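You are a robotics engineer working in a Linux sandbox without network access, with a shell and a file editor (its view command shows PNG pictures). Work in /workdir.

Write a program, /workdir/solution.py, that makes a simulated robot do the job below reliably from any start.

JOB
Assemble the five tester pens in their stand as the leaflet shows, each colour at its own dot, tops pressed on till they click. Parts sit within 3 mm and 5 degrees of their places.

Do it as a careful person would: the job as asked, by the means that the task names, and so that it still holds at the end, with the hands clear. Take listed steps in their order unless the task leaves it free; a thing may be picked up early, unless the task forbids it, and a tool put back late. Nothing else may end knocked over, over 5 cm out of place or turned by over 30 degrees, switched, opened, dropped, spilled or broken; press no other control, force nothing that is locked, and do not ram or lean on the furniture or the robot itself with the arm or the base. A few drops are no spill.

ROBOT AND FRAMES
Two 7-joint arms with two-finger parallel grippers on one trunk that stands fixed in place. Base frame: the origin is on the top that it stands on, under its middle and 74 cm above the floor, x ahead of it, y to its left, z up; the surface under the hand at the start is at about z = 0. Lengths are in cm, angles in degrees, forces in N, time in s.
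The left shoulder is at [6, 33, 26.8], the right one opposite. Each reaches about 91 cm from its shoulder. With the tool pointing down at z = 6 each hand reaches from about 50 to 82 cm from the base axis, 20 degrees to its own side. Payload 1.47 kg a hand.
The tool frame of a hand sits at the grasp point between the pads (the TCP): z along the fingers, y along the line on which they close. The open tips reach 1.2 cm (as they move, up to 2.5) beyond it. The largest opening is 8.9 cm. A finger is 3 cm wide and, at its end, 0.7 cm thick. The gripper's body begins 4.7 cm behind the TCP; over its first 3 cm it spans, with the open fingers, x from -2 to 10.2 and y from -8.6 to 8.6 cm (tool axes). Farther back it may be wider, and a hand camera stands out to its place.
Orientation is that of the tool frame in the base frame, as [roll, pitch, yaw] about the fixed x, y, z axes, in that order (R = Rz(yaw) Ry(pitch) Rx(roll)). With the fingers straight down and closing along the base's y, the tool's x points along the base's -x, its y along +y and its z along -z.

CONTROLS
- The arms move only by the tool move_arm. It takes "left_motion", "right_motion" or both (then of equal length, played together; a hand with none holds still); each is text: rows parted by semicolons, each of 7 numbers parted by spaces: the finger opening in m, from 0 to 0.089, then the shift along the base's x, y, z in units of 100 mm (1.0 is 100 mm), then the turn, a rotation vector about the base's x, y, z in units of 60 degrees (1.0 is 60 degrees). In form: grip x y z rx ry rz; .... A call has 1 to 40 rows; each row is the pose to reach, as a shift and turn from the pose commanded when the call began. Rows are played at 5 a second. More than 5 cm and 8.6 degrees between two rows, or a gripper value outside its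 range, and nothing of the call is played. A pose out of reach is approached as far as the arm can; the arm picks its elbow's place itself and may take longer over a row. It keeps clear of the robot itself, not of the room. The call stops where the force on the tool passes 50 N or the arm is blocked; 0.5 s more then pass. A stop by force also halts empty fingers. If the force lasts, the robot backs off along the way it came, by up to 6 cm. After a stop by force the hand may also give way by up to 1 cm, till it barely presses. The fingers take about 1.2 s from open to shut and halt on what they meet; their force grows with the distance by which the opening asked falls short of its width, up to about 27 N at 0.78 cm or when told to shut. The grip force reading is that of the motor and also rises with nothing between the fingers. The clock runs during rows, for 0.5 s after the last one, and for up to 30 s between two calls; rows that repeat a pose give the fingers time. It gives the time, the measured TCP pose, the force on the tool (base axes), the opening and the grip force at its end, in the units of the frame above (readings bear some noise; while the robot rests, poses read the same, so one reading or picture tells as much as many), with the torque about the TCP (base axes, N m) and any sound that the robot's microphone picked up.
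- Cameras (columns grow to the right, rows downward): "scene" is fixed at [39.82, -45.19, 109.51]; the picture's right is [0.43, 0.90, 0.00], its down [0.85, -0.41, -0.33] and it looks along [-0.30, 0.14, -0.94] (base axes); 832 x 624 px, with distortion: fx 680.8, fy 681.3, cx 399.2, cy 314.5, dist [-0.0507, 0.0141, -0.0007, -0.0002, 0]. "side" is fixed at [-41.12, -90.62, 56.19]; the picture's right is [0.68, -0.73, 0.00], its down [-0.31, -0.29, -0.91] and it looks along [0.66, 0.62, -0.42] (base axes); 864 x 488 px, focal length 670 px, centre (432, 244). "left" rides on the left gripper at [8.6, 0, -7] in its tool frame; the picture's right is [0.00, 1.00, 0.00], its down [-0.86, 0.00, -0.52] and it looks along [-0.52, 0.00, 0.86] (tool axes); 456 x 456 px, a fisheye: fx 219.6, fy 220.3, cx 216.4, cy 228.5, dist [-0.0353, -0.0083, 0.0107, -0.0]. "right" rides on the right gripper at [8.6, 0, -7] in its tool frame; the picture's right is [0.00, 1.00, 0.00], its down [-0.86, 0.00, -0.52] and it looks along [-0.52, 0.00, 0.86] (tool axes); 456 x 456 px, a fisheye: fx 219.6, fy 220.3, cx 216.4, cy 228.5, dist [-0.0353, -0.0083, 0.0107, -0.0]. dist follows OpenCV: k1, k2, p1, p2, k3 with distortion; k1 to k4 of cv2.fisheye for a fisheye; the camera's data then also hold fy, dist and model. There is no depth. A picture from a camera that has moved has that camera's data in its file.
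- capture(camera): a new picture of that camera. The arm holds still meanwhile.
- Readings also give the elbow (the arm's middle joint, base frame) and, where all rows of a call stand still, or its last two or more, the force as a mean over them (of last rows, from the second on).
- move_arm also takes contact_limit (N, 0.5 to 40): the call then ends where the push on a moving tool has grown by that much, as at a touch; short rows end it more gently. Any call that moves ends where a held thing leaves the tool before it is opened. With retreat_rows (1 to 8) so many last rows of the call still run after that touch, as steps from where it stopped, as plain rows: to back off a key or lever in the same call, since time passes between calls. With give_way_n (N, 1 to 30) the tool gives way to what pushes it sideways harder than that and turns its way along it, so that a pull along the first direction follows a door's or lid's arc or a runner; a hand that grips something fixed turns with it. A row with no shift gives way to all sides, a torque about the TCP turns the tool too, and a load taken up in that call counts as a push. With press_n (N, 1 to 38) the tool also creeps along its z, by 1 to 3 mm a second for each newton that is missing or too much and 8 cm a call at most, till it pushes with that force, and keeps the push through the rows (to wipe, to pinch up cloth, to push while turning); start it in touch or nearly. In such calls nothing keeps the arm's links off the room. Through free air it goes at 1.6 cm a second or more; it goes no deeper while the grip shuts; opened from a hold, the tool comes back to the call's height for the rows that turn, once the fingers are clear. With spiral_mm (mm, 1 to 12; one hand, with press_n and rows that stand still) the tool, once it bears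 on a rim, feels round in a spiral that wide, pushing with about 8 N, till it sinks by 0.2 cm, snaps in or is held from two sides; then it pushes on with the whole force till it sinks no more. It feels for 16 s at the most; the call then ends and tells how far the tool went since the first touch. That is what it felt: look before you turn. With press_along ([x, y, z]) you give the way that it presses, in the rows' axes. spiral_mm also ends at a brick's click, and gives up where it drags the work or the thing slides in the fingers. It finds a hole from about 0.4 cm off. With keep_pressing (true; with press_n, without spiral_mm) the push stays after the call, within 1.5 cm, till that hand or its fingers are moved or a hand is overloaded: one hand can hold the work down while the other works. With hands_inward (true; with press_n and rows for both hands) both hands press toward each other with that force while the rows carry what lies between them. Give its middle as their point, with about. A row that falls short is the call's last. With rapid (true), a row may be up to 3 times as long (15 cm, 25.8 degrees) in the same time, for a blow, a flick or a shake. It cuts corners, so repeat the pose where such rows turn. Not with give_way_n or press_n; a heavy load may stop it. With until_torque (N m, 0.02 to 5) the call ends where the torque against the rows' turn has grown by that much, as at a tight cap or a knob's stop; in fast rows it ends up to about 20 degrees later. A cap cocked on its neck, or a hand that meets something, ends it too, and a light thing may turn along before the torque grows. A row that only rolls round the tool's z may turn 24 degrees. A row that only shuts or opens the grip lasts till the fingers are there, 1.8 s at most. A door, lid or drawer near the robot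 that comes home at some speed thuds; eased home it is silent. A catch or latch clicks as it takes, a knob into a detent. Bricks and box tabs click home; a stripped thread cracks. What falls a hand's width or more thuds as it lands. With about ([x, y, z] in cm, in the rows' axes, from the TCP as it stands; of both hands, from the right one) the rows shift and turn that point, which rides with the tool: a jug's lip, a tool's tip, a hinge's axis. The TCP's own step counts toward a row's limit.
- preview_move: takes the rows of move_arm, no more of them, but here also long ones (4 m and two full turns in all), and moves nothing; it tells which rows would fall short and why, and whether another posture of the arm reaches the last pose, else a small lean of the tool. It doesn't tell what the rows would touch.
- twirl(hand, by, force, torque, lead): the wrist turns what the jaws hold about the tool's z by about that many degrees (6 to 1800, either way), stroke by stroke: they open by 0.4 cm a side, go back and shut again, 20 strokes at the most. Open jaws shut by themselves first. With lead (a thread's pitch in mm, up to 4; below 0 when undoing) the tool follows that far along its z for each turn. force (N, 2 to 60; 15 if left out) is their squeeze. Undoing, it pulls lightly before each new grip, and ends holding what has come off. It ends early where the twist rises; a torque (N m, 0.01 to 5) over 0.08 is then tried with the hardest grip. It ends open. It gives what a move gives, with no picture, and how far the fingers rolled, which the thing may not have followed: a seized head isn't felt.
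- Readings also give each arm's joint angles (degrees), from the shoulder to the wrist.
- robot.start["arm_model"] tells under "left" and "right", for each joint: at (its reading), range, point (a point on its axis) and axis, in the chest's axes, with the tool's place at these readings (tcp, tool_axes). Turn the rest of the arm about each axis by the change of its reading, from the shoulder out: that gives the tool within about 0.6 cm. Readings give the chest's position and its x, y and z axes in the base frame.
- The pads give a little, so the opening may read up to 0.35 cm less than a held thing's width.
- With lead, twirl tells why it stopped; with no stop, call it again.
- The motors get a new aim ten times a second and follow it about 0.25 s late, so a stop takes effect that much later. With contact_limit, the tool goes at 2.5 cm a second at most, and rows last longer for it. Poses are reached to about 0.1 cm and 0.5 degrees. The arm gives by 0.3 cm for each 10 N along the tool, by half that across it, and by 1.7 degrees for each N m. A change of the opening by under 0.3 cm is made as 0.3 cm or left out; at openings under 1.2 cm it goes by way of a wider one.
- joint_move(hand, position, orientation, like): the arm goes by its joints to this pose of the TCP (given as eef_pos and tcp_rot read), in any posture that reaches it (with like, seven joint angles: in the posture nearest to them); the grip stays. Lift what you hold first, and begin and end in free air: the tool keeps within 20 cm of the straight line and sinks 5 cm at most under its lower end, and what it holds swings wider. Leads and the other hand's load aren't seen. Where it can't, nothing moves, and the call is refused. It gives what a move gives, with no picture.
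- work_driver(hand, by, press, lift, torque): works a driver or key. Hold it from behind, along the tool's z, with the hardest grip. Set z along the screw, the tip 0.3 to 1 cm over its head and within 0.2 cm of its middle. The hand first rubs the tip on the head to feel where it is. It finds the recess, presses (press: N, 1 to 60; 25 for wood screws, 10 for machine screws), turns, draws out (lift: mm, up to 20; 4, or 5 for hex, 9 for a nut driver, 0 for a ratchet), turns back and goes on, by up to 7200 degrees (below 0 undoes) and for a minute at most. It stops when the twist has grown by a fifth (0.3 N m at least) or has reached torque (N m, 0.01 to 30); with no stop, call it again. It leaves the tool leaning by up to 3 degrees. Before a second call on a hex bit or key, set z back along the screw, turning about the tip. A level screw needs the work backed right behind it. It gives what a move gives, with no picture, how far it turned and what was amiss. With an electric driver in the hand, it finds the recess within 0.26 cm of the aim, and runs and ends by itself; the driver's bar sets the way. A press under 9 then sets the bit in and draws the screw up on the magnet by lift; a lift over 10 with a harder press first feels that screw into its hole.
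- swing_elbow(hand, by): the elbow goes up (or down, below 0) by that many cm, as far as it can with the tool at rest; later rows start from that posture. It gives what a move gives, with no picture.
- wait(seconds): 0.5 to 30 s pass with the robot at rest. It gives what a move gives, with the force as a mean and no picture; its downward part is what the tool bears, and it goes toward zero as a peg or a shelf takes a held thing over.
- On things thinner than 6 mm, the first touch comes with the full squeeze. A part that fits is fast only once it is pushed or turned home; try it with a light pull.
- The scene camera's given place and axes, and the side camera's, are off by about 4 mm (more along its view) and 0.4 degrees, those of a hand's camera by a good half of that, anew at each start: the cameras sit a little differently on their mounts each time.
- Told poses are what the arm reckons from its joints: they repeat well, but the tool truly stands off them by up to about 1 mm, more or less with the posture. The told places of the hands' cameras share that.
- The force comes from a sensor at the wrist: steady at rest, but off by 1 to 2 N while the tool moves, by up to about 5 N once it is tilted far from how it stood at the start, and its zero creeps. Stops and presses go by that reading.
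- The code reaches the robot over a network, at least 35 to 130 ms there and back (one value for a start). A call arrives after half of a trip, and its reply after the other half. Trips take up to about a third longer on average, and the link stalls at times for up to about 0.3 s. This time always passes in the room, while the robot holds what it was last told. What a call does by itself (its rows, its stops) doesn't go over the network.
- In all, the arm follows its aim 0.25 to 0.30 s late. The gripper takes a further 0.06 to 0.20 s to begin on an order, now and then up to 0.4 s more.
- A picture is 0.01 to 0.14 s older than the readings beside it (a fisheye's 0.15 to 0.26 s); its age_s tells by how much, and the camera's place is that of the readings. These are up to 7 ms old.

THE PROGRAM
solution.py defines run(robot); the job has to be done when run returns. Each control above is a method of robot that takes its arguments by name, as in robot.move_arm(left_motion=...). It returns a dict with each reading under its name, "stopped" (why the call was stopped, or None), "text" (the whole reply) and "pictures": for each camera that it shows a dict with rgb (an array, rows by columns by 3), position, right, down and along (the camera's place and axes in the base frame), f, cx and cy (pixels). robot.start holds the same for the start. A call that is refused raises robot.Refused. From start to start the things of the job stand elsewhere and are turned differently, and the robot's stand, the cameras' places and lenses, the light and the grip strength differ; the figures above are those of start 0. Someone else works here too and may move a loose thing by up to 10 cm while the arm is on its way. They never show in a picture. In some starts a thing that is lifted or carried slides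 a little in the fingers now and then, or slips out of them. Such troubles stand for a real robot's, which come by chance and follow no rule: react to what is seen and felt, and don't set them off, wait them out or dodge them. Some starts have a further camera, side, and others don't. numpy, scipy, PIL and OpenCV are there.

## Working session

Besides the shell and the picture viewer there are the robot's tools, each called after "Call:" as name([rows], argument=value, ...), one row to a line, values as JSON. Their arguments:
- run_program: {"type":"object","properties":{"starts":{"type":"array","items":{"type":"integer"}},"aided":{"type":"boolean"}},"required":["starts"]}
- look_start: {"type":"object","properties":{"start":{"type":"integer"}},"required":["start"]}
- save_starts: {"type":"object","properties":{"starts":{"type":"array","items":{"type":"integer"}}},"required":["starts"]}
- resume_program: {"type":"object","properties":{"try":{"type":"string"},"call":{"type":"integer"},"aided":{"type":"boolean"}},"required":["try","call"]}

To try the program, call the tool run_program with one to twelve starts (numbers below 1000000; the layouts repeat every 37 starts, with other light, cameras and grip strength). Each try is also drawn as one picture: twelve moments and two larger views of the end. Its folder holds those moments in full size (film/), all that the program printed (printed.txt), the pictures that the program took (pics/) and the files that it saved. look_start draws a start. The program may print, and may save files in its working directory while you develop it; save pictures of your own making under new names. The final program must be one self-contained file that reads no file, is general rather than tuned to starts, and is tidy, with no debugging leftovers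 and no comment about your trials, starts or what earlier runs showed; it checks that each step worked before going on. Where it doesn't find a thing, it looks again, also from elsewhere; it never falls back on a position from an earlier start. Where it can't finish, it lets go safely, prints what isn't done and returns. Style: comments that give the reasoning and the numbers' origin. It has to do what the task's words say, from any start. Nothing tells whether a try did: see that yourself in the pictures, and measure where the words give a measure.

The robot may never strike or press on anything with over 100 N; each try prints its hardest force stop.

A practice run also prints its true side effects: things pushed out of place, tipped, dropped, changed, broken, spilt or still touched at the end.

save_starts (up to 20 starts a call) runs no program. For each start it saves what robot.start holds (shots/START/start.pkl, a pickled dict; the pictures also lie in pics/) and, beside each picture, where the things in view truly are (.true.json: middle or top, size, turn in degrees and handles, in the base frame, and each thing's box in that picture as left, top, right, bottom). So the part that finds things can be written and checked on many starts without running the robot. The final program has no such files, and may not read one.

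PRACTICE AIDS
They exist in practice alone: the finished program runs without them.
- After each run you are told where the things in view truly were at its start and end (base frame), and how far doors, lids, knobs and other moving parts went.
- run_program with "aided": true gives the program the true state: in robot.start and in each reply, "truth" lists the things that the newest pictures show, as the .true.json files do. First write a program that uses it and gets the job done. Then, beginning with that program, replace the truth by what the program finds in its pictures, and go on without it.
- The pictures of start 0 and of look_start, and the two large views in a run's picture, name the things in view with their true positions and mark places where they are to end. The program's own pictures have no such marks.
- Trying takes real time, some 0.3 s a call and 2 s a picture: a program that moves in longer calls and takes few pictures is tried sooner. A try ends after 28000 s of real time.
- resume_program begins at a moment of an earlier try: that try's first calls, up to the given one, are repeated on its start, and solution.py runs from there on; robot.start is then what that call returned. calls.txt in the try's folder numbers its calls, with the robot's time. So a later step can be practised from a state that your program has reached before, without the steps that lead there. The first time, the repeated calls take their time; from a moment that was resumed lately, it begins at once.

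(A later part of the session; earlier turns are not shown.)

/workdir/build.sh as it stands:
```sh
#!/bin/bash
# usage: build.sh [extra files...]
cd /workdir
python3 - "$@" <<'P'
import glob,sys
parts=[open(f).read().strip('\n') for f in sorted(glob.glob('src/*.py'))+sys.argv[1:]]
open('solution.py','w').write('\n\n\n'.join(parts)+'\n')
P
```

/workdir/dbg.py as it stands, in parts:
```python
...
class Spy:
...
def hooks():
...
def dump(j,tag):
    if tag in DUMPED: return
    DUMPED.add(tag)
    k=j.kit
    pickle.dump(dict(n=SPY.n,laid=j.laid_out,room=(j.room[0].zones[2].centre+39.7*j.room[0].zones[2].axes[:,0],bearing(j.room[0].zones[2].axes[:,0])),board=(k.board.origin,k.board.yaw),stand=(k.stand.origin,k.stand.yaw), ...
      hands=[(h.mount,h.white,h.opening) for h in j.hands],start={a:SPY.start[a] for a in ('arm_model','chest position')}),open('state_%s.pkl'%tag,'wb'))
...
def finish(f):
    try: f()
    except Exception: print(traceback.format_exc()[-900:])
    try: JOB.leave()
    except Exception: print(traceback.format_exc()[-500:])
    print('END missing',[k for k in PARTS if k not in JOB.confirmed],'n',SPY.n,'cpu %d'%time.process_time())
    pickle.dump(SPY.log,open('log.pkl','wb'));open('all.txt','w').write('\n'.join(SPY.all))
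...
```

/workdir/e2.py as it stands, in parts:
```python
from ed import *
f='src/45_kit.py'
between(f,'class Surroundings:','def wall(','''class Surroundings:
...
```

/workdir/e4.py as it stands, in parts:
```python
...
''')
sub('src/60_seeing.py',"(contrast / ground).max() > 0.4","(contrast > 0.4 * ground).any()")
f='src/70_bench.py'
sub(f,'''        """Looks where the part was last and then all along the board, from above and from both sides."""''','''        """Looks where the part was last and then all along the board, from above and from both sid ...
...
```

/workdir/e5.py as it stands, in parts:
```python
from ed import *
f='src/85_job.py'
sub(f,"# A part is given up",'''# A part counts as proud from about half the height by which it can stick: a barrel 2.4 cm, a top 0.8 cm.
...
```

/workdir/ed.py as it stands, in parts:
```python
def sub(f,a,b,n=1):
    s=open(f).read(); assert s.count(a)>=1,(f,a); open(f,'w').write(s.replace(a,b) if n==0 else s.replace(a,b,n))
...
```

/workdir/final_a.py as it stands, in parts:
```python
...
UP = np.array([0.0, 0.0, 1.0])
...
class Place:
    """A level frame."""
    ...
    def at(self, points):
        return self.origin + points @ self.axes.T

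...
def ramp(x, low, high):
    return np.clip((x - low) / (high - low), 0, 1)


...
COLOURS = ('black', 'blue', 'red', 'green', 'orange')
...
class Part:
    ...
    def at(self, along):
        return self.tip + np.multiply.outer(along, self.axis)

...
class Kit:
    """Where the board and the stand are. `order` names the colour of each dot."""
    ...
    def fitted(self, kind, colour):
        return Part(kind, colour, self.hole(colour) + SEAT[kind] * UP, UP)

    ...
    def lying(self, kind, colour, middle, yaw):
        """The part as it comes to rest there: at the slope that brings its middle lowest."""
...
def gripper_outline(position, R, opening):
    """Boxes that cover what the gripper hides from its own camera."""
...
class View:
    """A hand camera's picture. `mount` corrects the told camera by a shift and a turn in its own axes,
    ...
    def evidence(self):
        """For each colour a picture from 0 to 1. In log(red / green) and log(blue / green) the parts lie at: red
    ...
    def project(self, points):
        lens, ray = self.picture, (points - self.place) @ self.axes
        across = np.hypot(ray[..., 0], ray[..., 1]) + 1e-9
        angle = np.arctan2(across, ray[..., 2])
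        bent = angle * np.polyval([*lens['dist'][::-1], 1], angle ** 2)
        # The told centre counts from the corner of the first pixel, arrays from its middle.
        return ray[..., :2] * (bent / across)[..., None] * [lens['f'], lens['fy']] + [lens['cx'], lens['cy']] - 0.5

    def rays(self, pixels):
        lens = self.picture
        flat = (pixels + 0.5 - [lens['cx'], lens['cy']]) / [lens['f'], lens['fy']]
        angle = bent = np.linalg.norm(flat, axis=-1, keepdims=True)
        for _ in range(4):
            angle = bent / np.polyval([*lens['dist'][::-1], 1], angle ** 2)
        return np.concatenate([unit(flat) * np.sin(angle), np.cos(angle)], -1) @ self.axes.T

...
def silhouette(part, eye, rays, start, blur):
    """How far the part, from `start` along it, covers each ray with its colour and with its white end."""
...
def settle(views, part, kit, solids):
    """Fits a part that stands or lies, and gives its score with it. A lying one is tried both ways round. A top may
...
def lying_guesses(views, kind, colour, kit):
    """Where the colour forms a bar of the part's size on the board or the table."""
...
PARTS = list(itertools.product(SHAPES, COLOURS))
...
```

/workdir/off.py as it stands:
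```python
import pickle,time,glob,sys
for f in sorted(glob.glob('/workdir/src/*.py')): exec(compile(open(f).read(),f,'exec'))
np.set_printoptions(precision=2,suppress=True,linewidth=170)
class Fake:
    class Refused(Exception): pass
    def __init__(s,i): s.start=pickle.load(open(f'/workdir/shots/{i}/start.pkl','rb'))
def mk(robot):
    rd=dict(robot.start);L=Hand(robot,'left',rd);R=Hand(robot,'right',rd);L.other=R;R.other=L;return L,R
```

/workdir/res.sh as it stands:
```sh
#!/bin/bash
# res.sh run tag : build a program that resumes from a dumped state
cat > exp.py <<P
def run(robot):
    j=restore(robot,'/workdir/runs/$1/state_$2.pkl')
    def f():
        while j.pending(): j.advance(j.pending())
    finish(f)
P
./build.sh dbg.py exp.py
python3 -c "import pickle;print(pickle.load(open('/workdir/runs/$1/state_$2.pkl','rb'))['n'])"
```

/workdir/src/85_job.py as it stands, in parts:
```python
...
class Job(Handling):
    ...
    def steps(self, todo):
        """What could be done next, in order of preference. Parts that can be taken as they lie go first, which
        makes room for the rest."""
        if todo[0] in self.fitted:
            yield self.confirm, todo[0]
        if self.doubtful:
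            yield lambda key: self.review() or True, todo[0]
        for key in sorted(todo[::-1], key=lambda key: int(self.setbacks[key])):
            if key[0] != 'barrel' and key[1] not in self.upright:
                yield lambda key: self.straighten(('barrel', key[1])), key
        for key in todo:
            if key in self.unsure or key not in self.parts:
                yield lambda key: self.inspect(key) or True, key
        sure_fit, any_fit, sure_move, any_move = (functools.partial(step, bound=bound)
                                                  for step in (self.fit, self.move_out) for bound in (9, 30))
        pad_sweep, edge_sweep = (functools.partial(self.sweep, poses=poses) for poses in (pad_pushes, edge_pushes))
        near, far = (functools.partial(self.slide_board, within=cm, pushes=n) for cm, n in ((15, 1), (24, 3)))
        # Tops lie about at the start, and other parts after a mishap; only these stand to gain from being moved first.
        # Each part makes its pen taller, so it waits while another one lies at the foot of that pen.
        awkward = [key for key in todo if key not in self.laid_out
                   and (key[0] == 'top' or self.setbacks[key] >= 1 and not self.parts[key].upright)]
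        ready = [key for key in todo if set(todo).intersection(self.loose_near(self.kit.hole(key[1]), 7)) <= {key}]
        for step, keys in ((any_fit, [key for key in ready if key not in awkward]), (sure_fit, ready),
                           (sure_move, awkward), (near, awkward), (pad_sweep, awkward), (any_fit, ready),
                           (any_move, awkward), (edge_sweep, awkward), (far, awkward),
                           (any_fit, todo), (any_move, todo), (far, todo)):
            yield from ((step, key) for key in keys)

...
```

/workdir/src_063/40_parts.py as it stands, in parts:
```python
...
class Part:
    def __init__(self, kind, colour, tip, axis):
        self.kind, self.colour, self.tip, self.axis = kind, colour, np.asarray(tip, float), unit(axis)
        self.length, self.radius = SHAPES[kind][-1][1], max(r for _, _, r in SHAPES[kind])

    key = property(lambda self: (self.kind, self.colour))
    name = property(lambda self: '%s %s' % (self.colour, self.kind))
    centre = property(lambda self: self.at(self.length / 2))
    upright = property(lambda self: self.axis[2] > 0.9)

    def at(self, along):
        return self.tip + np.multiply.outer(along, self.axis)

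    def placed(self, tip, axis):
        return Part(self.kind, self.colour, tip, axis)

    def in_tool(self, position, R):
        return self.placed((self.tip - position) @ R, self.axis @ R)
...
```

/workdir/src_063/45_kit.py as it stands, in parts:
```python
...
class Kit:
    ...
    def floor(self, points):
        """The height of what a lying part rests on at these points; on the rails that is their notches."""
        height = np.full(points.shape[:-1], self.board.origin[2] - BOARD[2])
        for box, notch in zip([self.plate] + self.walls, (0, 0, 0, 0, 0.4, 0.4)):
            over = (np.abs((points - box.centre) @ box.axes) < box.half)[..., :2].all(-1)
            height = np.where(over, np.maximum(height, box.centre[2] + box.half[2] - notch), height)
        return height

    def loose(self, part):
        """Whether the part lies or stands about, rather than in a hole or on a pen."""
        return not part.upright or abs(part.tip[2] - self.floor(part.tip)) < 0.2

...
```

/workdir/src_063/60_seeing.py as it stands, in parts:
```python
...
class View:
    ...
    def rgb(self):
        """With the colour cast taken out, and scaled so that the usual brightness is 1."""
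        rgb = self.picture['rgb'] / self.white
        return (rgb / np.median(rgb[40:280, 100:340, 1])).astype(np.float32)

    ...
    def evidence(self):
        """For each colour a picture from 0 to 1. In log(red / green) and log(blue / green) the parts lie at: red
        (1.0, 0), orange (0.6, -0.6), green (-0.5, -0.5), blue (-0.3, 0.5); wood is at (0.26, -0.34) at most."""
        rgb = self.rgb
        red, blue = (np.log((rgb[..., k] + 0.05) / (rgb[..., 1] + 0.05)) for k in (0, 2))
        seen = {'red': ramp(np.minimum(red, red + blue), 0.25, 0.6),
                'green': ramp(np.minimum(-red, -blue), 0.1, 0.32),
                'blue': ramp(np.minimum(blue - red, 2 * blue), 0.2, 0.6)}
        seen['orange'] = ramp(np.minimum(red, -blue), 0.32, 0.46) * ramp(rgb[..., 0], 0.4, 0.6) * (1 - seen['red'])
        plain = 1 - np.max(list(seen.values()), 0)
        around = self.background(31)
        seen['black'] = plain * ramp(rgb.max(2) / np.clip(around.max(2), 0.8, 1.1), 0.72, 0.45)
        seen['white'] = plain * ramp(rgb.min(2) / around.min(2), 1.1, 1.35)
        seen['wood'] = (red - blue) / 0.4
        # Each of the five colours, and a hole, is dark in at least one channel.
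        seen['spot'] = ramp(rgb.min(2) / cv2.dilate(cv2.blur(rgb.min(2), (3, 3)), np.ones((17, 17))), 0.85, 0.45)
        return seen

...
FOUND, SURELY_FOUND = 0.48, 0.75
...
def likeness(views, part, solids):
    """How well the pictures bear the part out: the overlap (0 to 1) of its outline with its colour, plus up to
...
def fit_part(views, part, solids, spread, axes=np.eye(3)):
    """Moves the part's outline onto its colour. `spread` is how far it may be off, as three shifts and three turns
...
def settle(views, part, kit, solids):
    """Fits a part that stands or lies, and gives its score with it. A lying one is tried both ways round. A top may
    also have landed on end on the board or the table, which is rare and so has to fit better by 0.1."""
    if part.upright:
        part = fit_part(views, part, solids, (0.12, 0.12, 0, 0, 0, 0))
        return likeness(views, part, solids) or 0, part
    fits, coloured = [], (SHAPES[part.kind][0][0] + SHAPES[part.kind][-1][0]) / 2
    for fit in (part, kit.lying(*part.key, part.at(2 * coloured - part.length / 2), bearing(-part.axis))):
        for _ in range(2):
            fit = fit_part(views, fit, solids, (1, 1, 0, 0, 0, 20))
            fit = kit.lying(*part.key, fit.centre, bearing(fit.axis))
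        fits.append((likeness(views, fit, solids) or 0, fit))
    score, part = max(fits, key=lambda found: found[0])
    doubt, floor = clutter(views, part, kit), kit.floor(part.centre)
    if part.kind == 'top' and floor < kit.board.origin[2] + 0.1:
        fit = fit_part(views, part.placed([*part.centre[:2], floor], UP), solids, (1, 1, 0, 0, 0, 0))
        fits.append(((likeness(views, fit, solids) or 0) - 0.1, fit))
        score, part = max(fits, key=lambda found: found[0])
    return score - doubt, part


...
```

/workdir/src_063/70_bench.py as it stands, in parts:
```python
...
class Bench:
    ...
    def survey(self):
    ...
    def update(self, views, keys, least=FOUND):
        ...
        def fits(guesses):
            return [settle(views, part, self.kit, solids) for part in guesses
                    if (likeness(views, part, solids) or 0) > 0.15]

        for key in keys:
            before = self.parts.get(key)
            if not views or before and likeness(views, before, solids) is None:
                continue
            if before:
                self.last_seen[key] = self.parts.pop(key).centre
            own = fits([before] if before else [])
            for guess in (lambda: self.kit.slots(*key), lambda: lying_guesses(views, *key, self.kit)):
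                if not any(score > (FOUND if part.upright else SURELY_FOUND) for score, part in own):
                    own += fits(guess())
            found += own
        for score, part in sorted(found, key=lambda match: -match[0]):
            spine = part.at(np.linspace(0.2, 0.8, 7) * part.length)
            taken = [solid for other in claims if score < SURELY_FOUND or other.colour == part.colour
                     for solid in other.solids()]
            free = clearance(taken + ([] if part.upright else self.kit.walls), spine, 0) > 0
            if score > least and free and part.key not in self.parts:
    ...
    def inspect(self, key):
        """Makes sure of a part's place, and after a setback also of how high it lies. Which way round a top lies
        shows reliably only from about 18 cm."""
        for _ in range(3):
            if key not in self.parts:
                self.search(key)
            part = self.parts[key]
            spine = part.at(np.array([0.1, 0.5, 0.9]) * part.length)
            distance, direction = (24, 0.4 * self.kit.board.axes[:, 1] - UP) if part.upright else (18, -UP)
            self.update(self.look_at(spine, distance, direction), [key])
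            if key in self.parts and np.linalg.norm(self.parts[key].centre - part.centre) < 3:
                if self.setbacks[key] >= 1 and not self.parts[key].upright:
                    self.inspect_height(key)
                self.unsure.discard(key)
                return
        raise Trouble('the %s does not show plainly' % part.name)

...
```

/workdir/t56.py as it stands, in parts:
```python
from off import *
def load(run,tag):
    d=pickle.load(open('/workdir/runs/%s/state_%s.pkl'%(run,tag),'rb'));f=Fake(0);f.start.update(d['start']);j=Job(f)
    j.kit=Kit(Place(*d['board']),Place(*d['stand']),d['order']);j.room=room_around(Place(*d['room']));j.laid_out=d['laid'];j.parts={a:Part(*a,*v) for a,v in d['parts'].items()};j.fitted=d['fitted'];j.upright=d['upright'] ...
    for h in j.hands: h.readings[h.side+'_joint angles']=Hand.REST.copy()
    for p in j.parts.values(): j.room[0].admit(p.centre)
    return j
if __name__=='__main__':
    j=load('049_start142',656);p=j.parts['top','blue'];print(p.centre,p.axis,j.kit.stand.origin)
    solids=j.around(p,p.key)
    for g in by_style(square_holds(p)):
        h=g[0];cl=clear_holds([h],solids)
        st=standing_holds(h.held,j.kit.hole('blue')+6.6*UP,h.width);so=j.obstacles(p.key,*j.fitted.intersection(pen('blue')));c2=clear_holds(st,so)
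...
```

View /workdir/v/a.png

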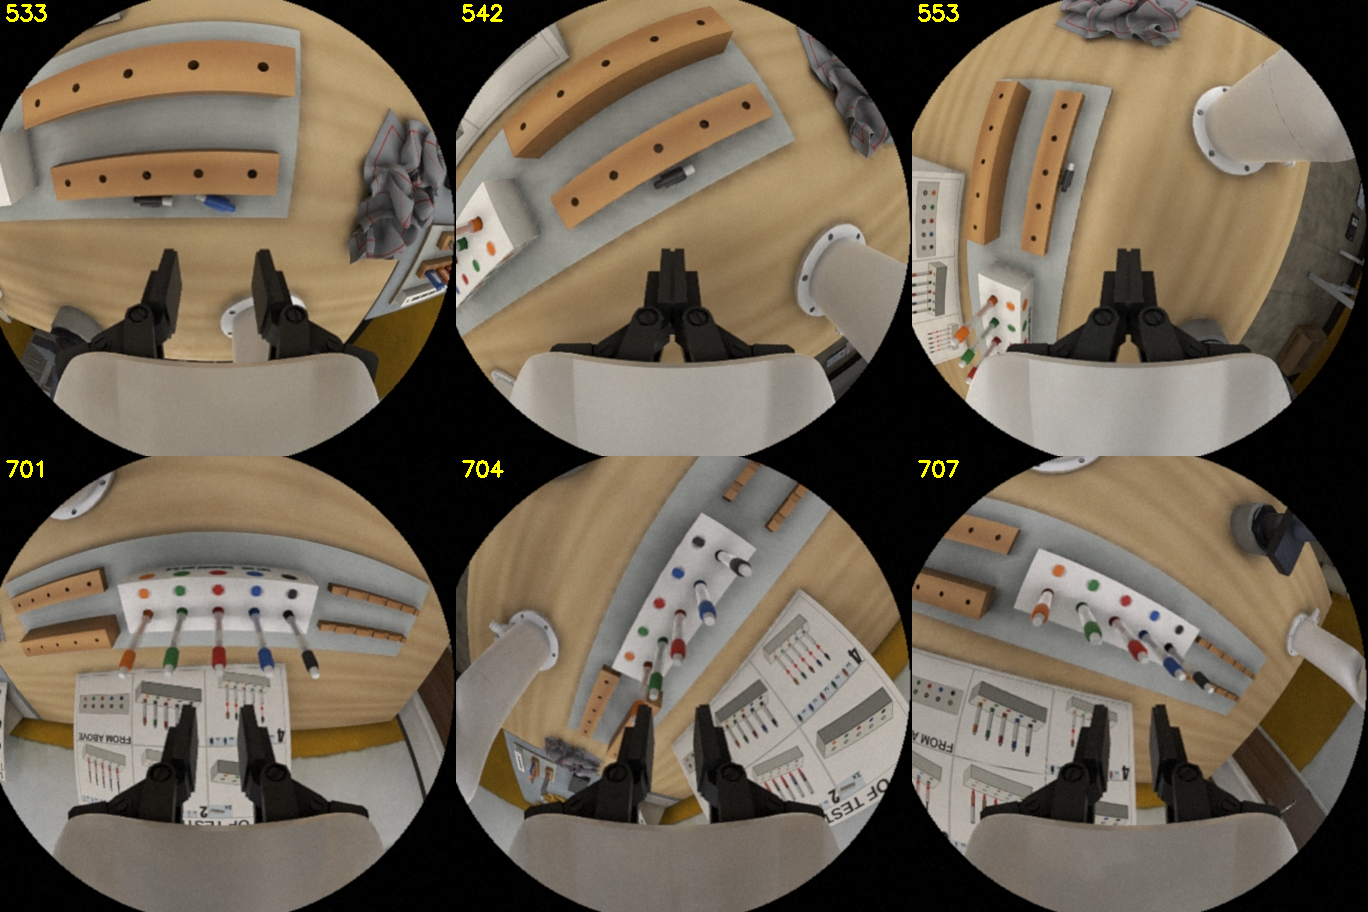

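```bash
cd /workdir && cat > t102.py <<'E'
import glob,re,collections
tk=collections.Counter();rows=[]
for f in sorted(glob.glob('runs/0[456]*/printed.txt')):
    L=open(f).read().split('\n')
    if not any(l.startswith('END') for l in L): continue
    last=None
    for i,l in enumerate(L):
        if ' take top' in l: last=l
        if 'slipped' in l and not any('DROP' in x for x in L):
            rows.append((f.split('/')[1],l[9:25],(last or '')[:75],[x[:80] for x in L[max(i-3,0):i] if 'join' in x or 'move' in x][-1:]))
for r in rows: print(*r)
print(len(rows))
E
python3 t102.py
```

```text
040_start2 the black top sl #1175 take top black l [  4. -10.] c4.4/8 op 2.1 [-0.16  0.05 -0.07] tilt 9 ["  #1187 join l [17.95, -21.9, 8.69] F [1.0, 2.4, 1.2] w 0.0 ['stopped (left hand"]
047_start129 the black top sl  ["  #512 join r [26.12, -52.07, 11.26] F [-0.3, -2.4, 1.1] w 0.0 ['stopped (right "]
047_start130 the red top slip  ["  #406 join r [19.75, -52.85, 10.71] F [0.1, 0.2, -0.1] w 0.0 ['stopped (right h"]
048_start116 the red top slip  ["  #501 move r [24.34, 28.07, 10.57] F [0.7, -1.1, 0.4] w 0.36 ['stopped in row 4"]
049_start124 the blue top sli  ["  #468 join r [36.56, -31.43, 14.01] F [-0.5, -0.2, -1.2] w 0.44 ['heard: thud',"]
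049_start145 the red top slip  ["  #474 join r [17.46, -55.79, 10.91] F [-0.4, -0.2, 0.1] w 0.0 ['stopped (right "]
049_start145 the red top slip  ["  #551 move r [27.4, 26.94, 10.79] F [0.4, -0.6, 0.5] w 0.0 ['stopped in row 1 ("]
049_start147 the black top sl  ["  #547 move r [24.44, -57.63, 8.86] F [0.5, 0.0, -1.6] w 0.0 ['stopped in row 2 "]
053_start185 the red top slip  ["  #414 join r [29.23, -42.76, 10.84] F [0.6, 0.7, 0.7] w 0.49 ['stopped (right h"]
053_start185 the green top sl #715 take top green l [ 8. 10.] c4.8/9 op 4.4 [ 0.05 -0.14 -0.11] tilt 90 ["  #729 move l [20.79, -28.03, 8.87] F [-1.1, 0.4, -1.0] w 0.0 ['stopped in row 3"]
053_start217 the blue top sli  ["  #618 join l [28.19, 22.25, 18.89] F [0.1, 0.2, -0.1] w 0.0 ['heard: thud', 'st"]
053_start217 the black top sl  ["  #664 join l [19.62, 15.32, 19.25] F [0.4, 0.0, -1.2] w 0.39 ['heard: thud', 's"]
054_start261 the green top sl  ["  #381 move l [17.47, -12.13, 13.62] F [0.1, 0.1, -0.7] w 0.29 ['stopped in row "]
054_start287 the red top slip #734 take top red r [ 8. 10.] c4.2/10 op 3.4 [ 0.02 -0.01  0.01] tilt 90 ["  #751 move r [19.81, -44.01, 9.4] F [0.3, -0.5, 1.1] w 0.0 ['heard: thud', 'sto"]
058_start222 the blue top sli  ["  #569 join r [24.52, -53.53, 10.85] F [0.6, -1.1, -0.2] w 0.0 ['stopped (right "]
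058_start222 the black top sl  ["  #651 join r [33.35, -18.18, 24.41] F [-3.7, 8.1, -3.3] w 0.36 ['heard: thud', "]
058_start222 the green top sl #806 take top green l [ 8. 10.] c4.9/9 op 4.4 [ 0.08 -0.07 -0.11] tilt 90 ["  #876 move r [26.11, 27.95, 11.03] F [0.4, -0.7, -0.6] w 0.32 ['stopped in row "]
058_start298 the red top slip  ["  #440 join l [33.0, 37.8, 18.17] F [-2.7, -0.4, -7.2] w 0.0 ['heard: thud', 'st"]
060_start367 the green top sl  ["  #409 move l [18.47, -31.61, 13.65] F [0.0, 0.0, -0.7] w 0.37 ['stopped in row "]
061_start333 the green top sl #659 take top green l [ 8. 10.] c5.2/10 op 4.4 [ 0.09 -0.03 -0.09] tilt 90 ["  #671 move l [21.0, -28.2, 8.17] F [0.5, 0.1, 0.7] w 0.0 ['stopped in row 3 (le"]
062_start374 the orange top s  ["  #377 join l [20.45, 4.01, 20.33] F [-0.7, -0.8, 0.2] w 0.4 ['heard: thud', 'st"]
065_start435 the red top slip  ["  #747 move l [20.03, -40.0, 11.73] F [0.1, -0.5, 0.3] w 0.24 ['stopped in row 5"]
22
```

```bash
cd /workdir && cp -r src src_068 && cat ed.py && python3 - <<'E'
from ed import *
sub('src/40_parts.py',"    upright = property(lambda self: self.axis[2] > 0.9)\n",
"    upright = property(lambda self: abs(self.axis[2]) > 0.9)\n    upended = property(lambda self: self.axis[2] < -0.9)\n")
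sub('src/45_kit.py',"abs(part.tip[2] - self.floor(part.tip)) < 0.2","abs(part.centre[2] - part.length / 2 - self.floor(part.centre)) < 0.2")
sub('src/60_seeing.py',"""        seen['spot'] = ramp(rgb.min(2) / cv2.dilate(cv2.blur(rgb.min(2), (3, 3)), np.ones((17, 17))), 0.85, 0.45)
""","""        darkest = rgb.min(2) + 1e-6
        seen['spot'] = ramp(darkest / cv2.dilate(cv2.blur(darkest, (3, 3)), np.ones((17, 17))), 0.85, 0.45)
""")
sub('src/60_seeing.py','''    also have landed on end on the board or the table, which is rare and so has to fit better by 0.1."""
    if part.upright:
''','''    also have landed on either end on the board or the table, which is rare and so has to fit better by 0.1."""
    if not kit.loose(part):
''')
sub('src/60_seeing.py','''        fit = fit_part(views, part.placed([*part.centre[:2], floor], UP), solids, (1, 1, 0, 0, 0, 0))
        fits.append(((likeness(views, fit, solids) or 0) - 0.1, fit))
''','''        for height, axis in ((floor, UP), (floor + part.length, -UP)):
            fit = fit_part(views, part.placed([*part.centre[:2], height], axis), solids, (1, 1, 0, 0, 0, 0))
            fits.append(((likeness(views, fit, solids) or 0) - 0.1, fit))
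''')
sub('src/70_bench.py',"score > (FOUND if part.upright else SURELY_FOUND) for","score > (SURELY_FOUND if self.kit.loose(part) else FOUND) for")
sub('src/70_bench.py',"""            if key in self.parts and np.linalg.norm(self.parts[key].centre - part.centre) < 3:
                if self.setbacks[key] >= 1 and not self.parts[key].upright:
""","""            seen = self.parts.get(key)
            if seen and seen.upright == part.upright and np.linalg.norm(seen.centre - part.centre) < 3:
                if self.setbacks[key] >= 1 and not seen.upright:
""")
sub('src/85_job.py',"""        for step, keys in ((any_fit, [key for key in ready if key not in awkward]), (sure_fit, ready),
""","""        # A top that stands on its white end has to lie before it can be taken, and any push lays it over.
        upended = [key for key in todo if self.parts[key].upended]
        for step, keys in ((pad_sweep, upended), (edge_sweep, upended),
                           (any_fit, [key for key in ready if key not in awkward]), (sure_fit, ready),
""")
E
cat > exp.py <<'E'
def run(robot):
    global SPY,JOB
    SPY=Spy(robot);hooks();JOB=Job(SPY)
    def f(): JOB.survey();dump(JOB,'survey')
    finish(f)
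E
./build.sh dbg.py exp.py; python3 - <<'E'
import glob
fs=sorted(int(f.split('/')[-1].split('_')[0]) for f in glob.glob('/workdir/runs/068_start584/pics/*.json'))
fs=[n for n in fs if n>0]
C=[l.split() for l in open('/workdir/runs/068_start584/calls.txt')]
cap=[c for c in C if c[-1]=='capture']
print(len(fs),len(cap))
for n,c in zip(fs,cap):
    if 555<=n<=595: print(n,c)
for c in C[518:545]: print(*c,end='; ')
E
```

```text
def sub(f,a,b,n=1):
    s=open(f).read(); assert s.count(a)>=1,(f,a); open(f,'w').write(s.replace(a,b) if n==0 else s.replace(a,b,n))
def between(f,a,b,new):
    s=open(f).read(); i=s.index(a); j=s.index(b,i) if b else len(s); open(f,'w').write(s[:i]+new+s[j:])
211 211
555 ['502', '811.8', 's', 'capture']
559 ['506', '815.8', 's', 'capture']
574 ['521', '844.0', 's', 'capture']
589 ['535', '870.7', 's', 'capture']
592 ['538', '873.7', 's', 'capture']
595 ['541', '876.7', 's', 'capture']
519 842.8 s joint_move; 520 843.9 s wait; 521 844.0 s capture; 522 847.2 s move_arm; 523 849.2 s move_arm; 524 851.2 s move_arm; 525 852.9 s move_arm; 526 856.7 s joint_move; 527 858.7 s move_arm; 528 859.7 s move_arm; 529 860.7 s move_arm; 530 864.0 s move_arm; 531 866.4 s move_arm; 532 868.0 s move_arm; 533 869.5 s joint_move; 534 870.6 s wait; 535 870.7 s capture; 536 872.5 s joint_move; 537 873.6 s wait; 538 873.7 s capture; 539 875.6 s joint_move; 540 876.6 s wait; 541 876.7 s capture; 542 878.2 s joint_move; 543 879.2 s wait; 544 879.3 s capture; 545 882.2 s joint_move; 
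```

Call:
run_program(starts=[584], aided=true)

```text
start 584: the program ran to its end; ended at 99 s after 65 calls; force stops 0; side effects: none; picture: runs/069_start584/film.png
truly, at the start (base frame, cm): black pen barrel middle [31.9, 27.4, 2.7], turned -90.0 degrees; bare black refill middle [35.5, -16.3, 6.6], turned -90.0 degrees; blue pen barrel middle [31.9, 40.0, 2.7], turned -90.0 degrees; bare blue refill middle [35.5, -28.8, 6.6], turned -90.0 degrees; red pen barrel middle [31.9, 31.6, 2.7], turned -90.0 degrees; bare red refill middle [35.5, -20.4, 6.6], turned -90.0 degrees; green pen barrel middle [31.9, 23.2, 2.7], turned -90.0 degrees; bare green refill middle [35.5, -12.1, 6.6], turned -90.0 degrees; orange pen barrel middle [31.9, 35.8, 2.7], turned -90.0 degrees; bare orange refill middle [35.5, -24.6, 6.6], turned -90.0 degrees; black pen top middle [31.2, -18.1, 1.5], turned -41.0 degrees; blue pen top middle [25.0, -25.7, 1.5], turned -3.0 degrees; red pen top middle [24.3, -29.4, 1.5], turned -38.0 degrees; green pen top middle [27.6, -12.1, 3.5], turned -90.0 degrees; orange pen top middle [24.9, -13.7, 1.5], turned 2.0 degrees; tester pen leaflet middle [53.5, 10.8, 13.3], turned -87.0 degrees
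truly, at the end (base frame, cm): black pen barrel middle [31.9, 27.4, 2.7], turned -90.0 degrees; bare black refill middle [35.5, -16.3, 6.6], turned -90.0 degrees; blue pen barrel middle [31.9, 40.0, 2.7], turned -90.0 degrees; bare blue refill middle [35.5, -28.8, 6.6], turned -90.0 degrees; red pen barrel middle [31.9, 31.6, 2.7], turned -90.0 degrees; bare red refill middle [35.5, -20.4, 6.6], turned -90.0 degrees; green pen barrel middle [31.9, 23.2, 2.7], turned -90.0 degrees; bare green refill middle [35.5, -12.1, 6.6], turned -90.0 degrees; orange pen barrel middle [31.9, 35.8, 2.7], turned -90.0 degrees; bare orange refill middle [35.5, -24.6, 6.6], turned -90.0 degrees; black pen top middle [31.2, -18.1, 1.5], turned -41.0 degrees; blue pen top middle [25.0, -25.7, 1.5], turned -3.0 degrees; red pen top middle [24.3, -29.4, 1.5], turned -38.0 degrees; green pen top middle [27.6, -12.1, 3.5], turned -90.0 degrees; orange pen top middle [24.9, -13.7, 1.5], turned 2.0 degrees
END missing [('barrel', 'black'), ('barrel', 'blue'), ('barrel', 'red'), ('barrel', 'green'), ('barrel', 'orange'), ('refill', 'black'), ('refill', 'blue'), ('refill', 'red'), ('refill', 'green'), ('refill', 'orange'), ('top', 'black'), ('top', 'blue'), ('top', 'red'), ('top', 'green'), ('top', 'orange')] n 65 cpu 17
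```

```bash
cd /workdir && cat > t103.py <<'E'
from t56 import *
d=pickle.load(open('runs/069_start584/state_survey.pkl','rb'))
j=load('069_start584','survey')
for k in PARTS:
    if k[0]!='top' or k[1] in('orange','green','red'):
        d['fitted'].add(k);p=j.kit.fitted(*k);d['parts'][k]=(p.tip,p.axis)
        if k[0]!='top': d['confirmed'].add(k)
        else: d['clicked'].add(k)
d['upright']=set(COLOURS);p=j.kit.lying('top','blue',j.kit.board.at(np.array([-13.5,-16,0])),90);d['parts']['top','blue']=(p.tip,p.axis)
d['laid']={('top','blue')};d['unsure']={('top','blue'),('top','black')};d['n']=532;d['hands'][0]=d['hands'][0][:2]+(4.4,)
pickle.dump(d,open('runs/069_start584/state_up.pkl','wb'))
E
python3 t103.py; ./res.sh 069_start584 up
```

```text
532
```

Call:
resume_program(try="068_start584", call=532, aided=true)

```text
start 584: the program ran to its end; ended at 2055 s after 806 calls; force stops 0; side effects: none; picture: runs/070_start584/film.png
truly, at the start (base frame, cm): black pen barrel middle [31.9, 27.4, 2.7], turned -90.0 degrees; bare black refill middle [35.5, -16.3, 6.6], turned -90.0 degrees; blue pen barrel middle [31.9, 40.0, 2.7], turned -90.0 degrees; bare blue refill middle [35.5, -28.8, 6.6], turned -90.0 degrees; red pen barrel middle [31.9, 31.6, 2.7], turned -90.0 degrees; bare red refill middle [35.5, -20.4, 6.6], turned -90.0 degrees; green pen barrel middle [31.9, 23.2, 2.7], turned -90.0 degrees; bare green refill middle [35.5, -12.1, 6.6], turned -90.0 degrees; orange pen barrel middle [31.9, 35.8, 2.7], turned -90.0 degrees; bare orange refill middle [35.5, -24.6, 6.6], turned -90.0 degrees; black pen top middle [31.2, -18.1, 1.5], turned -41.0 degrees; blue pen top middle [25.0, -25.7, 1.5], turned -3.0 degrees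; red pen top middle [24.3, -29.4, 1.5], turned -38.0 degrees; green pen top middle [27.6, -12.1, 3.5], turned -90.0 degrees; orange pen top middle [24.9, -13.7, 1.5], turned 2.0 degrees; tester pen leaflet middle [53.5, 10.8, 13.3], turned -87.0 degrees
truly, at the end (base frame, cm): black pen barrel middle [31.5, 13.9, 7.4], turned -60.0 degrees; bare black refill middle [31.5, 14.0, 6.9], turned -50.0 degrees; blue pen barrel middle [31.6, 9.6, 7.4], turned -112.0 degrees; bare blue refill middle [31.6, 9.6, 6.9], turned -11.0 degrees; red pen barrel middle [31.5, 5.6, 7.4], turned -113.0 degrees; bare red refill middle [31.5, 5.6, 6.9], turned -60.0 degrees; green pen barrel middle [31.6, 1.3, 7.4], turned -112.0 degrees; bare green refill middle [31.6, 1.4, 6.9], turned -79.0 degrees; orange pen barrel middle [31.5, -2.9, 7.4], turned -113.0 degrees; bare orange refill middle [31.5, -2.9, 6.9], turned -28.0 degrees; black pen top middle [31.5, 13.9, 14.3], turned 89.0 degrees; blue pen top middle [31.6, 9.6, 14.3], turned -11.0 degrees; red pen top middle [31.5, 5.6, 14.3], turned -168.0 degrees; green pen top middle [31.6, 1.3, 14.3], turned -51.0 degrees; orange pen top middle [31.5, -2.9, 14.3], turned -51.0 degrees
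truly, parts that move: door lever turns from 0 (shut) to 40 (open) degrees: -0 at the start, -0 to -0 on the way, -0 at the end
538 LOST top blue
  #538 search top blue
Setback: the blue top is not to be seen
  #650 join l [30.86, 50.7, 18.36] F [-0.9, 0.5, -0.7] w 4.64 []
  #676 review stand [30.82  5.42  5.94] 0.0 board [31.83  5.44  0.93] 0.0
  #680 search top blue
  #782 WRONG top blue [-0.07 -0.64 -0.03] tilt 180
  #786 GLANCE blue top [ 0.17 -0.21  0.  ] [-0.24 -0.44 -0.03] tilt 180
  #794 HELD off blue top [ 0.38  0.02 -0.03] tilt 180
  #807 NO SNAP ('top', 'blue') 0.10* 0.08* 0.37*
  #807 feel ('top', 'blue') 0.10* 0.08* 0.37*
  #812 LEANS blue top [ 0.28 -0.22  0.46] tilt 177
  #820 seat top blue 3 [ 0.31 -0.3   1.41] true [ 0.28 -0.22  0.46]
  #820 push_home top blue
  #828 NO SNAP ('top', 'blue') 0.10* 0.08* 0.37*
  #829 straighten top blue
  #879 HELD off black top [ 0.02 -0.01 -0.05] tilt 102
  #900 seat top blue 3 [ 0.06 -0.14  1.27] true [-0.02 -0.02  0.46]
  #900 push_home top blue
  #908 NO SNAP ('top', 'black') 0.73*
  #909 straighten top blue
  #920 LEANS red top [ 0.08 -0.42 -0.04] tilt 3
Setback: the fingers missed the blue top
  #918 join l [31.84, 5.41, 23.81] F [-0.8, 0.6, -1.1] w 2.28 []
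  #920 search top blue
  #987 move l [17.87, -10.73, 10.5] F [-1.0, 0.1, -1.3] w 0.36 ['stopped in row 4 (left hand): the held thing left the tool; the commanded pose is now the measured one']
Setback: the blue top slipped from the fingers
  #988 move l [17.74, -10.84, 11.03] F [-0.9, -0.1, -1.0] w 0.36 []
  #989 search top blue
  #1033 NO SNAP ('top', 'blue') 0.68*
  #1046 seat top blue 3 None true [-10.42  -2.32 -13.54]
  #1046 seat top red 3 [-0.04 -0.52  0.05] true [-0.02 -0.42 -0.04]
  #1046 straighten top blue
Setback: the fingers missed the blue top
  #1056 join l [21.96, 1.0, 20.88] F [-0.7, 0.5, -1.4] w 2.28 []
  #1058 search top blue
  #1097 HELD off blue top [ 0.03  0.04 -0.14] tilt 15
  #1109 NO SNAP ('top', 'blue') 0.70*
  #1120 seat top blue 3 None true [-2.32 -2.32 -7.84]
  #1120 seat top red 3 [-0.02 -0.51  0.04] true [-0.02 -0.42 -0.04]
  #1120 straighten top blue
Setback: the fingers missed the blue top
  #1130 join l [31.87, 5.43, 23.81] F [-1.0, 0.4, -0.6] w 2.28 []
  #1132 search top blue
  #1235 NO SNAP ('top', 'blue') 0.79*
Setback: the blue top found no way in
  #1235 move l [29.83, 9.59, 14.83] F [-1.7, -0.5, 0.1] w 1.24 []
  #1306 straight blue top [-0.02 -0.02 -0.04] tilt 0
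  #1312 seat top red 3 [-0.01 -0.49  0.08] true [-0.02 -0.42 -0.04]
  #1312 straighten top red
  #1330 straight red top [-0.12  0.18 -0.04] tilt 0
END missing [] n 1338 cpu 95
```

```bash
cd /workdir && cat t74.py; cat t23.py; cat > t104.py <<'E'
from off import *
log=pickle.load(open('runs/070_start584/log.pkl','rb'))
def view(e): return View(e['picture'],gripper_outline(e['position'],e['R'],e['width']),e['mount'],e['white'])
for e in log:
    if e['n'] in (538,) or 540<e['n']<560 or 779<e['n']<790:
        t=e['truth'].get('blue top');v=view(e);kit=Kit(Place(*e['kit'][:2]),Place(*e['kit'][2:]),e['order'])
        if not t: continue
        c=np.array(t['centre']);print(e['n'],e['tag'],c,t['tilt'],v.place)
        for ax in (UP,-UP):
            p=Part('top','blue',c-1.8*ax,ax);f=fit_part([v],p,kit.walls,(1,1,0,0,0,0));print('   ',ax[2],likeness([v],p,kit.walls),likeness([v],f,kit.walls),f.centre-c)
        for g in lying_guesses([v],'top','blue',kit):
            s,p=settle([v],g,kit,kit.walls);print('    guess',g.centre,likeness([v],g,kit.walls),s,p.centre,p.axis)
E
OMP_NUM_THREADS=1 python3 t104.py
```

```text
from t23 import *
run=sys.argv[1];a,b=int(sys.argv[2]),int(sys.argv[3]);name=sys.argv[4]+' top'
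for e in views_of(run,lambda e:a<=e['n']<=b):
    t=e['truth'].get(name);p=e['parts'].get(('top',sys.argv[4]))
    print(e['n'],e['tag'],e['side'][0],e['view'].place.round(0),t and (t['centre'],t['tilt'],t['yaw']),p and (p[0]+1.8*p[1]).round(1))
from t14 import *
def views_of(run,f=lambda e:True):
    out=[]
    for e in pickle.load(open('/workdir/runs/%s/log.pkl'%run,'rb')):
        if f(e):
            e['view']=View(e['picture'],gripper_outline(e['position'],e['R'],e['width']),e['mount'],e['white'])
            if e['kit']: e['K']=Kit(Place(*e['kit'][:2]),Place(*e['kit'][2:]),e['order'])
            out.append(e)
    return out
def draw(e,S=2,crop=None):
    v=e['view'];im=cv2.resize(np.ascontiguousarray(e['picture']['rgb'][...,::-1]),None,fx=S,fy=S,interpolation=cv2.INTER_CUBIC)
    for b in e['K'].wood+[e['K'].holder,e['K'].plate]:
        c=np.array([(1,1),(1,-1),(-1,-1),(-1,1),(1,1)])
        P=np.concatenate([b.centre+np.linspace(np.append(a,1)*b.half,np.append(d,1)*b.half,30)@b.axes.T for a,d in zip(c,c[1:])])
        for p in ((v.project(P[v.sees(P)])+.5)*S).astype(int): cv2.circle(im,p.tolist(),1,(255,0,255),-1)
    for k,(t,a) in e['parts'].items():
        P=Part(*k,t,a);P=P.at(np.array([0,P.length]))
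        if v.sees(P).any() and k[0]=='top':
            p=((v.project(P)+.5)*S).astype(int);cv2.line(im,p[0].tolist(),p[1].tolist(),(255,255,0),1);cv2.circle(im,p[1].tolist(),3,(255,255,0),1)
    cv2.putText(im,'%d %s'%(e['n'],e['tag']),(4,16),0,.6,(0,255,255))
    return im
if __name__=='__main__':
    ns=[int(a) for a in sys.argv[2:]]
    cv2.imwrite('v/a.png',np.hstack([draw(e) for e in views_of(sys.argv[1],lambda e:e['n'] in ns)]))
538 look_at [ 18.2 -10.6   1.8] 180 [ 18.16 -19.59  24.23]
    1.0 0.18133809333547346 0.5441851300827294 [0.02 0.69 0.  ]
    -1.0 0.4033063956635859 0.40251923277108975 [0.04 0.09 0.  ]
    guess [18.35 -9.35  0.68] 0.29826512751600925 0.43687707974108747 [18.25 -9.93  1.83] [0. 0. 1.]
542 look_at [ 18.2 -10.6   1.8] 180 [23.34  5.26 31.05]
    1.0 None None [0. 0. 0.]
    -1.0 None None [0. 0. 0.]
    guess [28.33  9.5   6.59] 0.27464347634883457 0.13339039607678 [28.34  9.48  6.59] [-1.    0.03  0.  ]
545 look_at [ 18.2 -10.6   1.8] 180 [ 18.12 -10.7   26.19]
    1.0 0.10232139633175001 0.24382186408577358 [-0.21  0.11  0.  ]
    -1.0 0.3312817262598768 0.3452762471217398 [ 0.01 -0.14  0.  ]
    guess [31.29 10.41  6.59] 0.3660401030397186 0.39327360303728237 [32.03 10.16  6.59] [0.59 0.81 0.  ]
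    guess [28.2   8.81  6.59] 0.1515228559461727 0.09661250330838012 [27.65  8.41  6.59] [0.81 0.58 0.  ]
    guess [-1.43 -0.4   0.68] 0.25531038376771836 -0.6172195428208812 [-1.58 -0.5   0.68] [0.92 0.39 0.  ]
548 look_at [ 18.2 -10.6   1.8] 180 [17.74 -8.55 27.09]
    1.0 0.13463741679810884 0.13975221605202817 [-0.01  0.    0.  ]
    -1.0 0.4829881629634609 0.4827881122892152 [ 0.03 -0.03  0.  ]
    guess [31.68  9.64  6.59] 0.3223129422308003 0.18475373051614236 [30.94  8.8   6.59] [-0.64 -0.77  0.  ]
    guess [28.07  8.89  6.59] 0.18009884494359812 0.11462596947777004 [27.64  8.59  6.59] [0.85 0.53 0.  ]
    guess [ 18.32 -10.66   0.68] 0.24478565346179396 0.38188297671542115 [ 18.28 -10.63   1.83] [ 0.  0. -1.]
551 look_at [ 18.2 -10.6   1.8] 180 [ 17.74 -22.47  27.1 ]
    1.0 0.2091011814300802 0.5540823999390704 [0.03 0.72 0.  ]
    -1.0 0.4379324083296656 0.43959204730984125 [0.06 0.15 0.  ]
    guess [18.27 -9.84  0.68] 0.33626896899563025 0.4577961000937183 [18.24 -9.84  1.83] [0. 0. 1.]
555 look_at [ 18.2 -10.6   1.8] 180 [31.83 -8.71 27.08]
    1.0 0.31649215732094066 0.31649215732094066 [0. 0. 0.]
    -1.0 None None [0. 0. 0.]
    guess [28.63  8.82  6.59] 0.22884025922313544 0.09086471718168881 [28.78  8.94  6.59] [-0.99 -0.12  0.  ]
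558 look_at [ 18.2 -10.6   1.8] 180 [17.9   5.3  27.02]
    1.0 0.18146160745092918 0.18146160745092918 [0. 0. 0.]
    -1.0 0.30847841054102293 0.30847841054102293 [0. 0. 0.]
    guess [28.27  9.47  6.59] 0.2434234831022756 0.12899934445266098 [27.92  9.39  6.59] [0.99 0.13 0.  ]
    guess [31.72  9.47  6.59] 0.2842348479495681 0.08110230788658579 [31.7   9.47  6.59] [1.   0.02 0.  ]
782 look_at [ 18.2 -10.6   1.8] 180 [ 18.33 -19.48  24.31]
    1.0 0.25337605421923604 0.6132817913067274 [0.04 0.66 0.  ]
    -1.0 0.5089660615715115 0.5100560652334385 [0.06 0.11 0.  ]
    guess [18.26 -9.75  0.68] 0.37033368328168986 0.5094909131578989 [18.27 -9.96  1.83] [0. 0. 1.]
786 glance [ 18.2 -10.6   1.8] 180 [ 10.04 -12.13  19.04]
    1.0 0.28429150219598304 0.6552829821756508 [0.76 0.08 0.  ]
    -1.0 0.5597787745883057 0.5612594778238932 [ 0.19 -0.01  0.  ]
    guess [ 19.13 -10.48   0.68] 0.45846119084269193 0.5490220384479348 [ 18.95 -10.5    1.83] [0. 0. 1.]
```

```bash
cd /workdir && cat > t105.py <<'E'
from off import *
log=pickle.load(open('runs/070_start584/log.pkl','rb'))
def view(e): return View(e['picture'],gripper_outline(e['position'],e['R'],e['width']),e['mount'],e['white'])
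ims=[]
for e in log:
    if e['n'] in (538,545,551,782,786):
        t=e['truth'].get('blue top');v=view(e);c=np.array(t['centre']);u,w=v.project(c).round().astype(int);sl=np.s_[w-20:w+21,u-20:u+21]
        p=Part('top','blue',c+1.8*UP,-UP);yy,xx=np.mgrid[sl];cov=silhouette(p,v.place,v.rays(np.column_stack([xx.ravel(),yy.ravel()])),0,.05)
        g=lambda a:np.repeat((np.clip(a,0,1)*255).astype(np.uint8)[...,None],3,2)
        ims.append(cv2.resize(np.vstack([e['picture']['rgb'][sl][...,::-1],g(v.evidence['blue'][sl]),g(cov[0].reshape(41,41))]),None,fx=6,fy=6,interpolation=0))
        print(v.rgb[w-6:w+7:2,u].round(2).tolist())
cv2.imwrite('v/a.png',np.hstack(ims))
E
OMP_NUM_THREADS=1 python3 t105.py
```

```text
[[0.46000000834465027, 0.4300000071525574, 0.4699999988079071], [0.3700000047683716, 0.4000000059604645, 0.5299999713897705], [0.4699999988079071, 0.550000011920929, 0.8100000023841858], [0.4399999976158142, 0.5799999833106995, 0.8999999761581421], [0.23999999463558197, 0.3700000047683716, 0.699999988079071], [0.2800000011920929, 0.4300000071525574, 0.7900000214576721], [0.41999998688697815, 0.5299999713897705, 0.8799999952316284]]
[[0.7400000095367432, 0.7799999713897705, 0.9700000286102295], [0.5199999809265137, 0.6399999856948853, 0.9900000095367432], [0.6000000238418579, 0.7599999904632568, 1.149999976158142], [0.5799999833106995, 0.7300000190734863, 1.1299999952316284], [0.5699999928474426, 0.6899999976158142, 1.0299999713897705], [0.7300000190734863, 0.7300000190734863, 0.8700000047683716], [0.9800000190734863, 0.8500000238418579, 0.7099999785423279]]
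[[0.49000000953674316, 0.44999998807907104, 0.4699999988079071], [0.3199999928474426, 0.3400000035762787, 0.47999998927116394], [0.2800000011920929, 0.3400000035762787, 0.5299999713897705], [0.3199999928474426, 0.4300000071525574, 0.6899999976158142], [0.25999999046325684, 0.38999998569488525, 0.7099999785423279], [0.23000000417232513, 0.4099999964237213, 0.800000011920929], [0.2800000011920929, 0.46000000834465027, 0.8399999737739563]]
[[1.0399999618530273, 0.8999999761581421, 0.75], [0.6299999952316284, 0.6100000143051147, 0.7099999785423279], [0.30000001192092896, 0.4300000071525574, 0.75], [0.23999999463558197, 0.4300000071525574, 0.800000011920929], [0.25999999046325684, 0.4399999976158142, 0.8100000023841858], [0.3100000023841858, 0.49000000953674316, 0.8600000143051147], [0.3499999940395355, 0.44999998807907104, 0.75]]
[[0.38999998569488525, 0.4300000071525574, 0.6100000143051147], [0.36000001430511475, 0.4099999964237213, 0.6399999856948853], [0.3100000023841858, 0.4000000059604645, 0.6600000262260437], [0.25, 0.4000000059604645, 0.7599999904632568], [0.2199999988079071, 0.4099999964237213, 0.8199999928474426], [0.23000000417232513, 0.4099999964237213, 0.8100000023841858], [0.23000000417232513, 0.4099999964237213, 0.8700000047683716]]
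```

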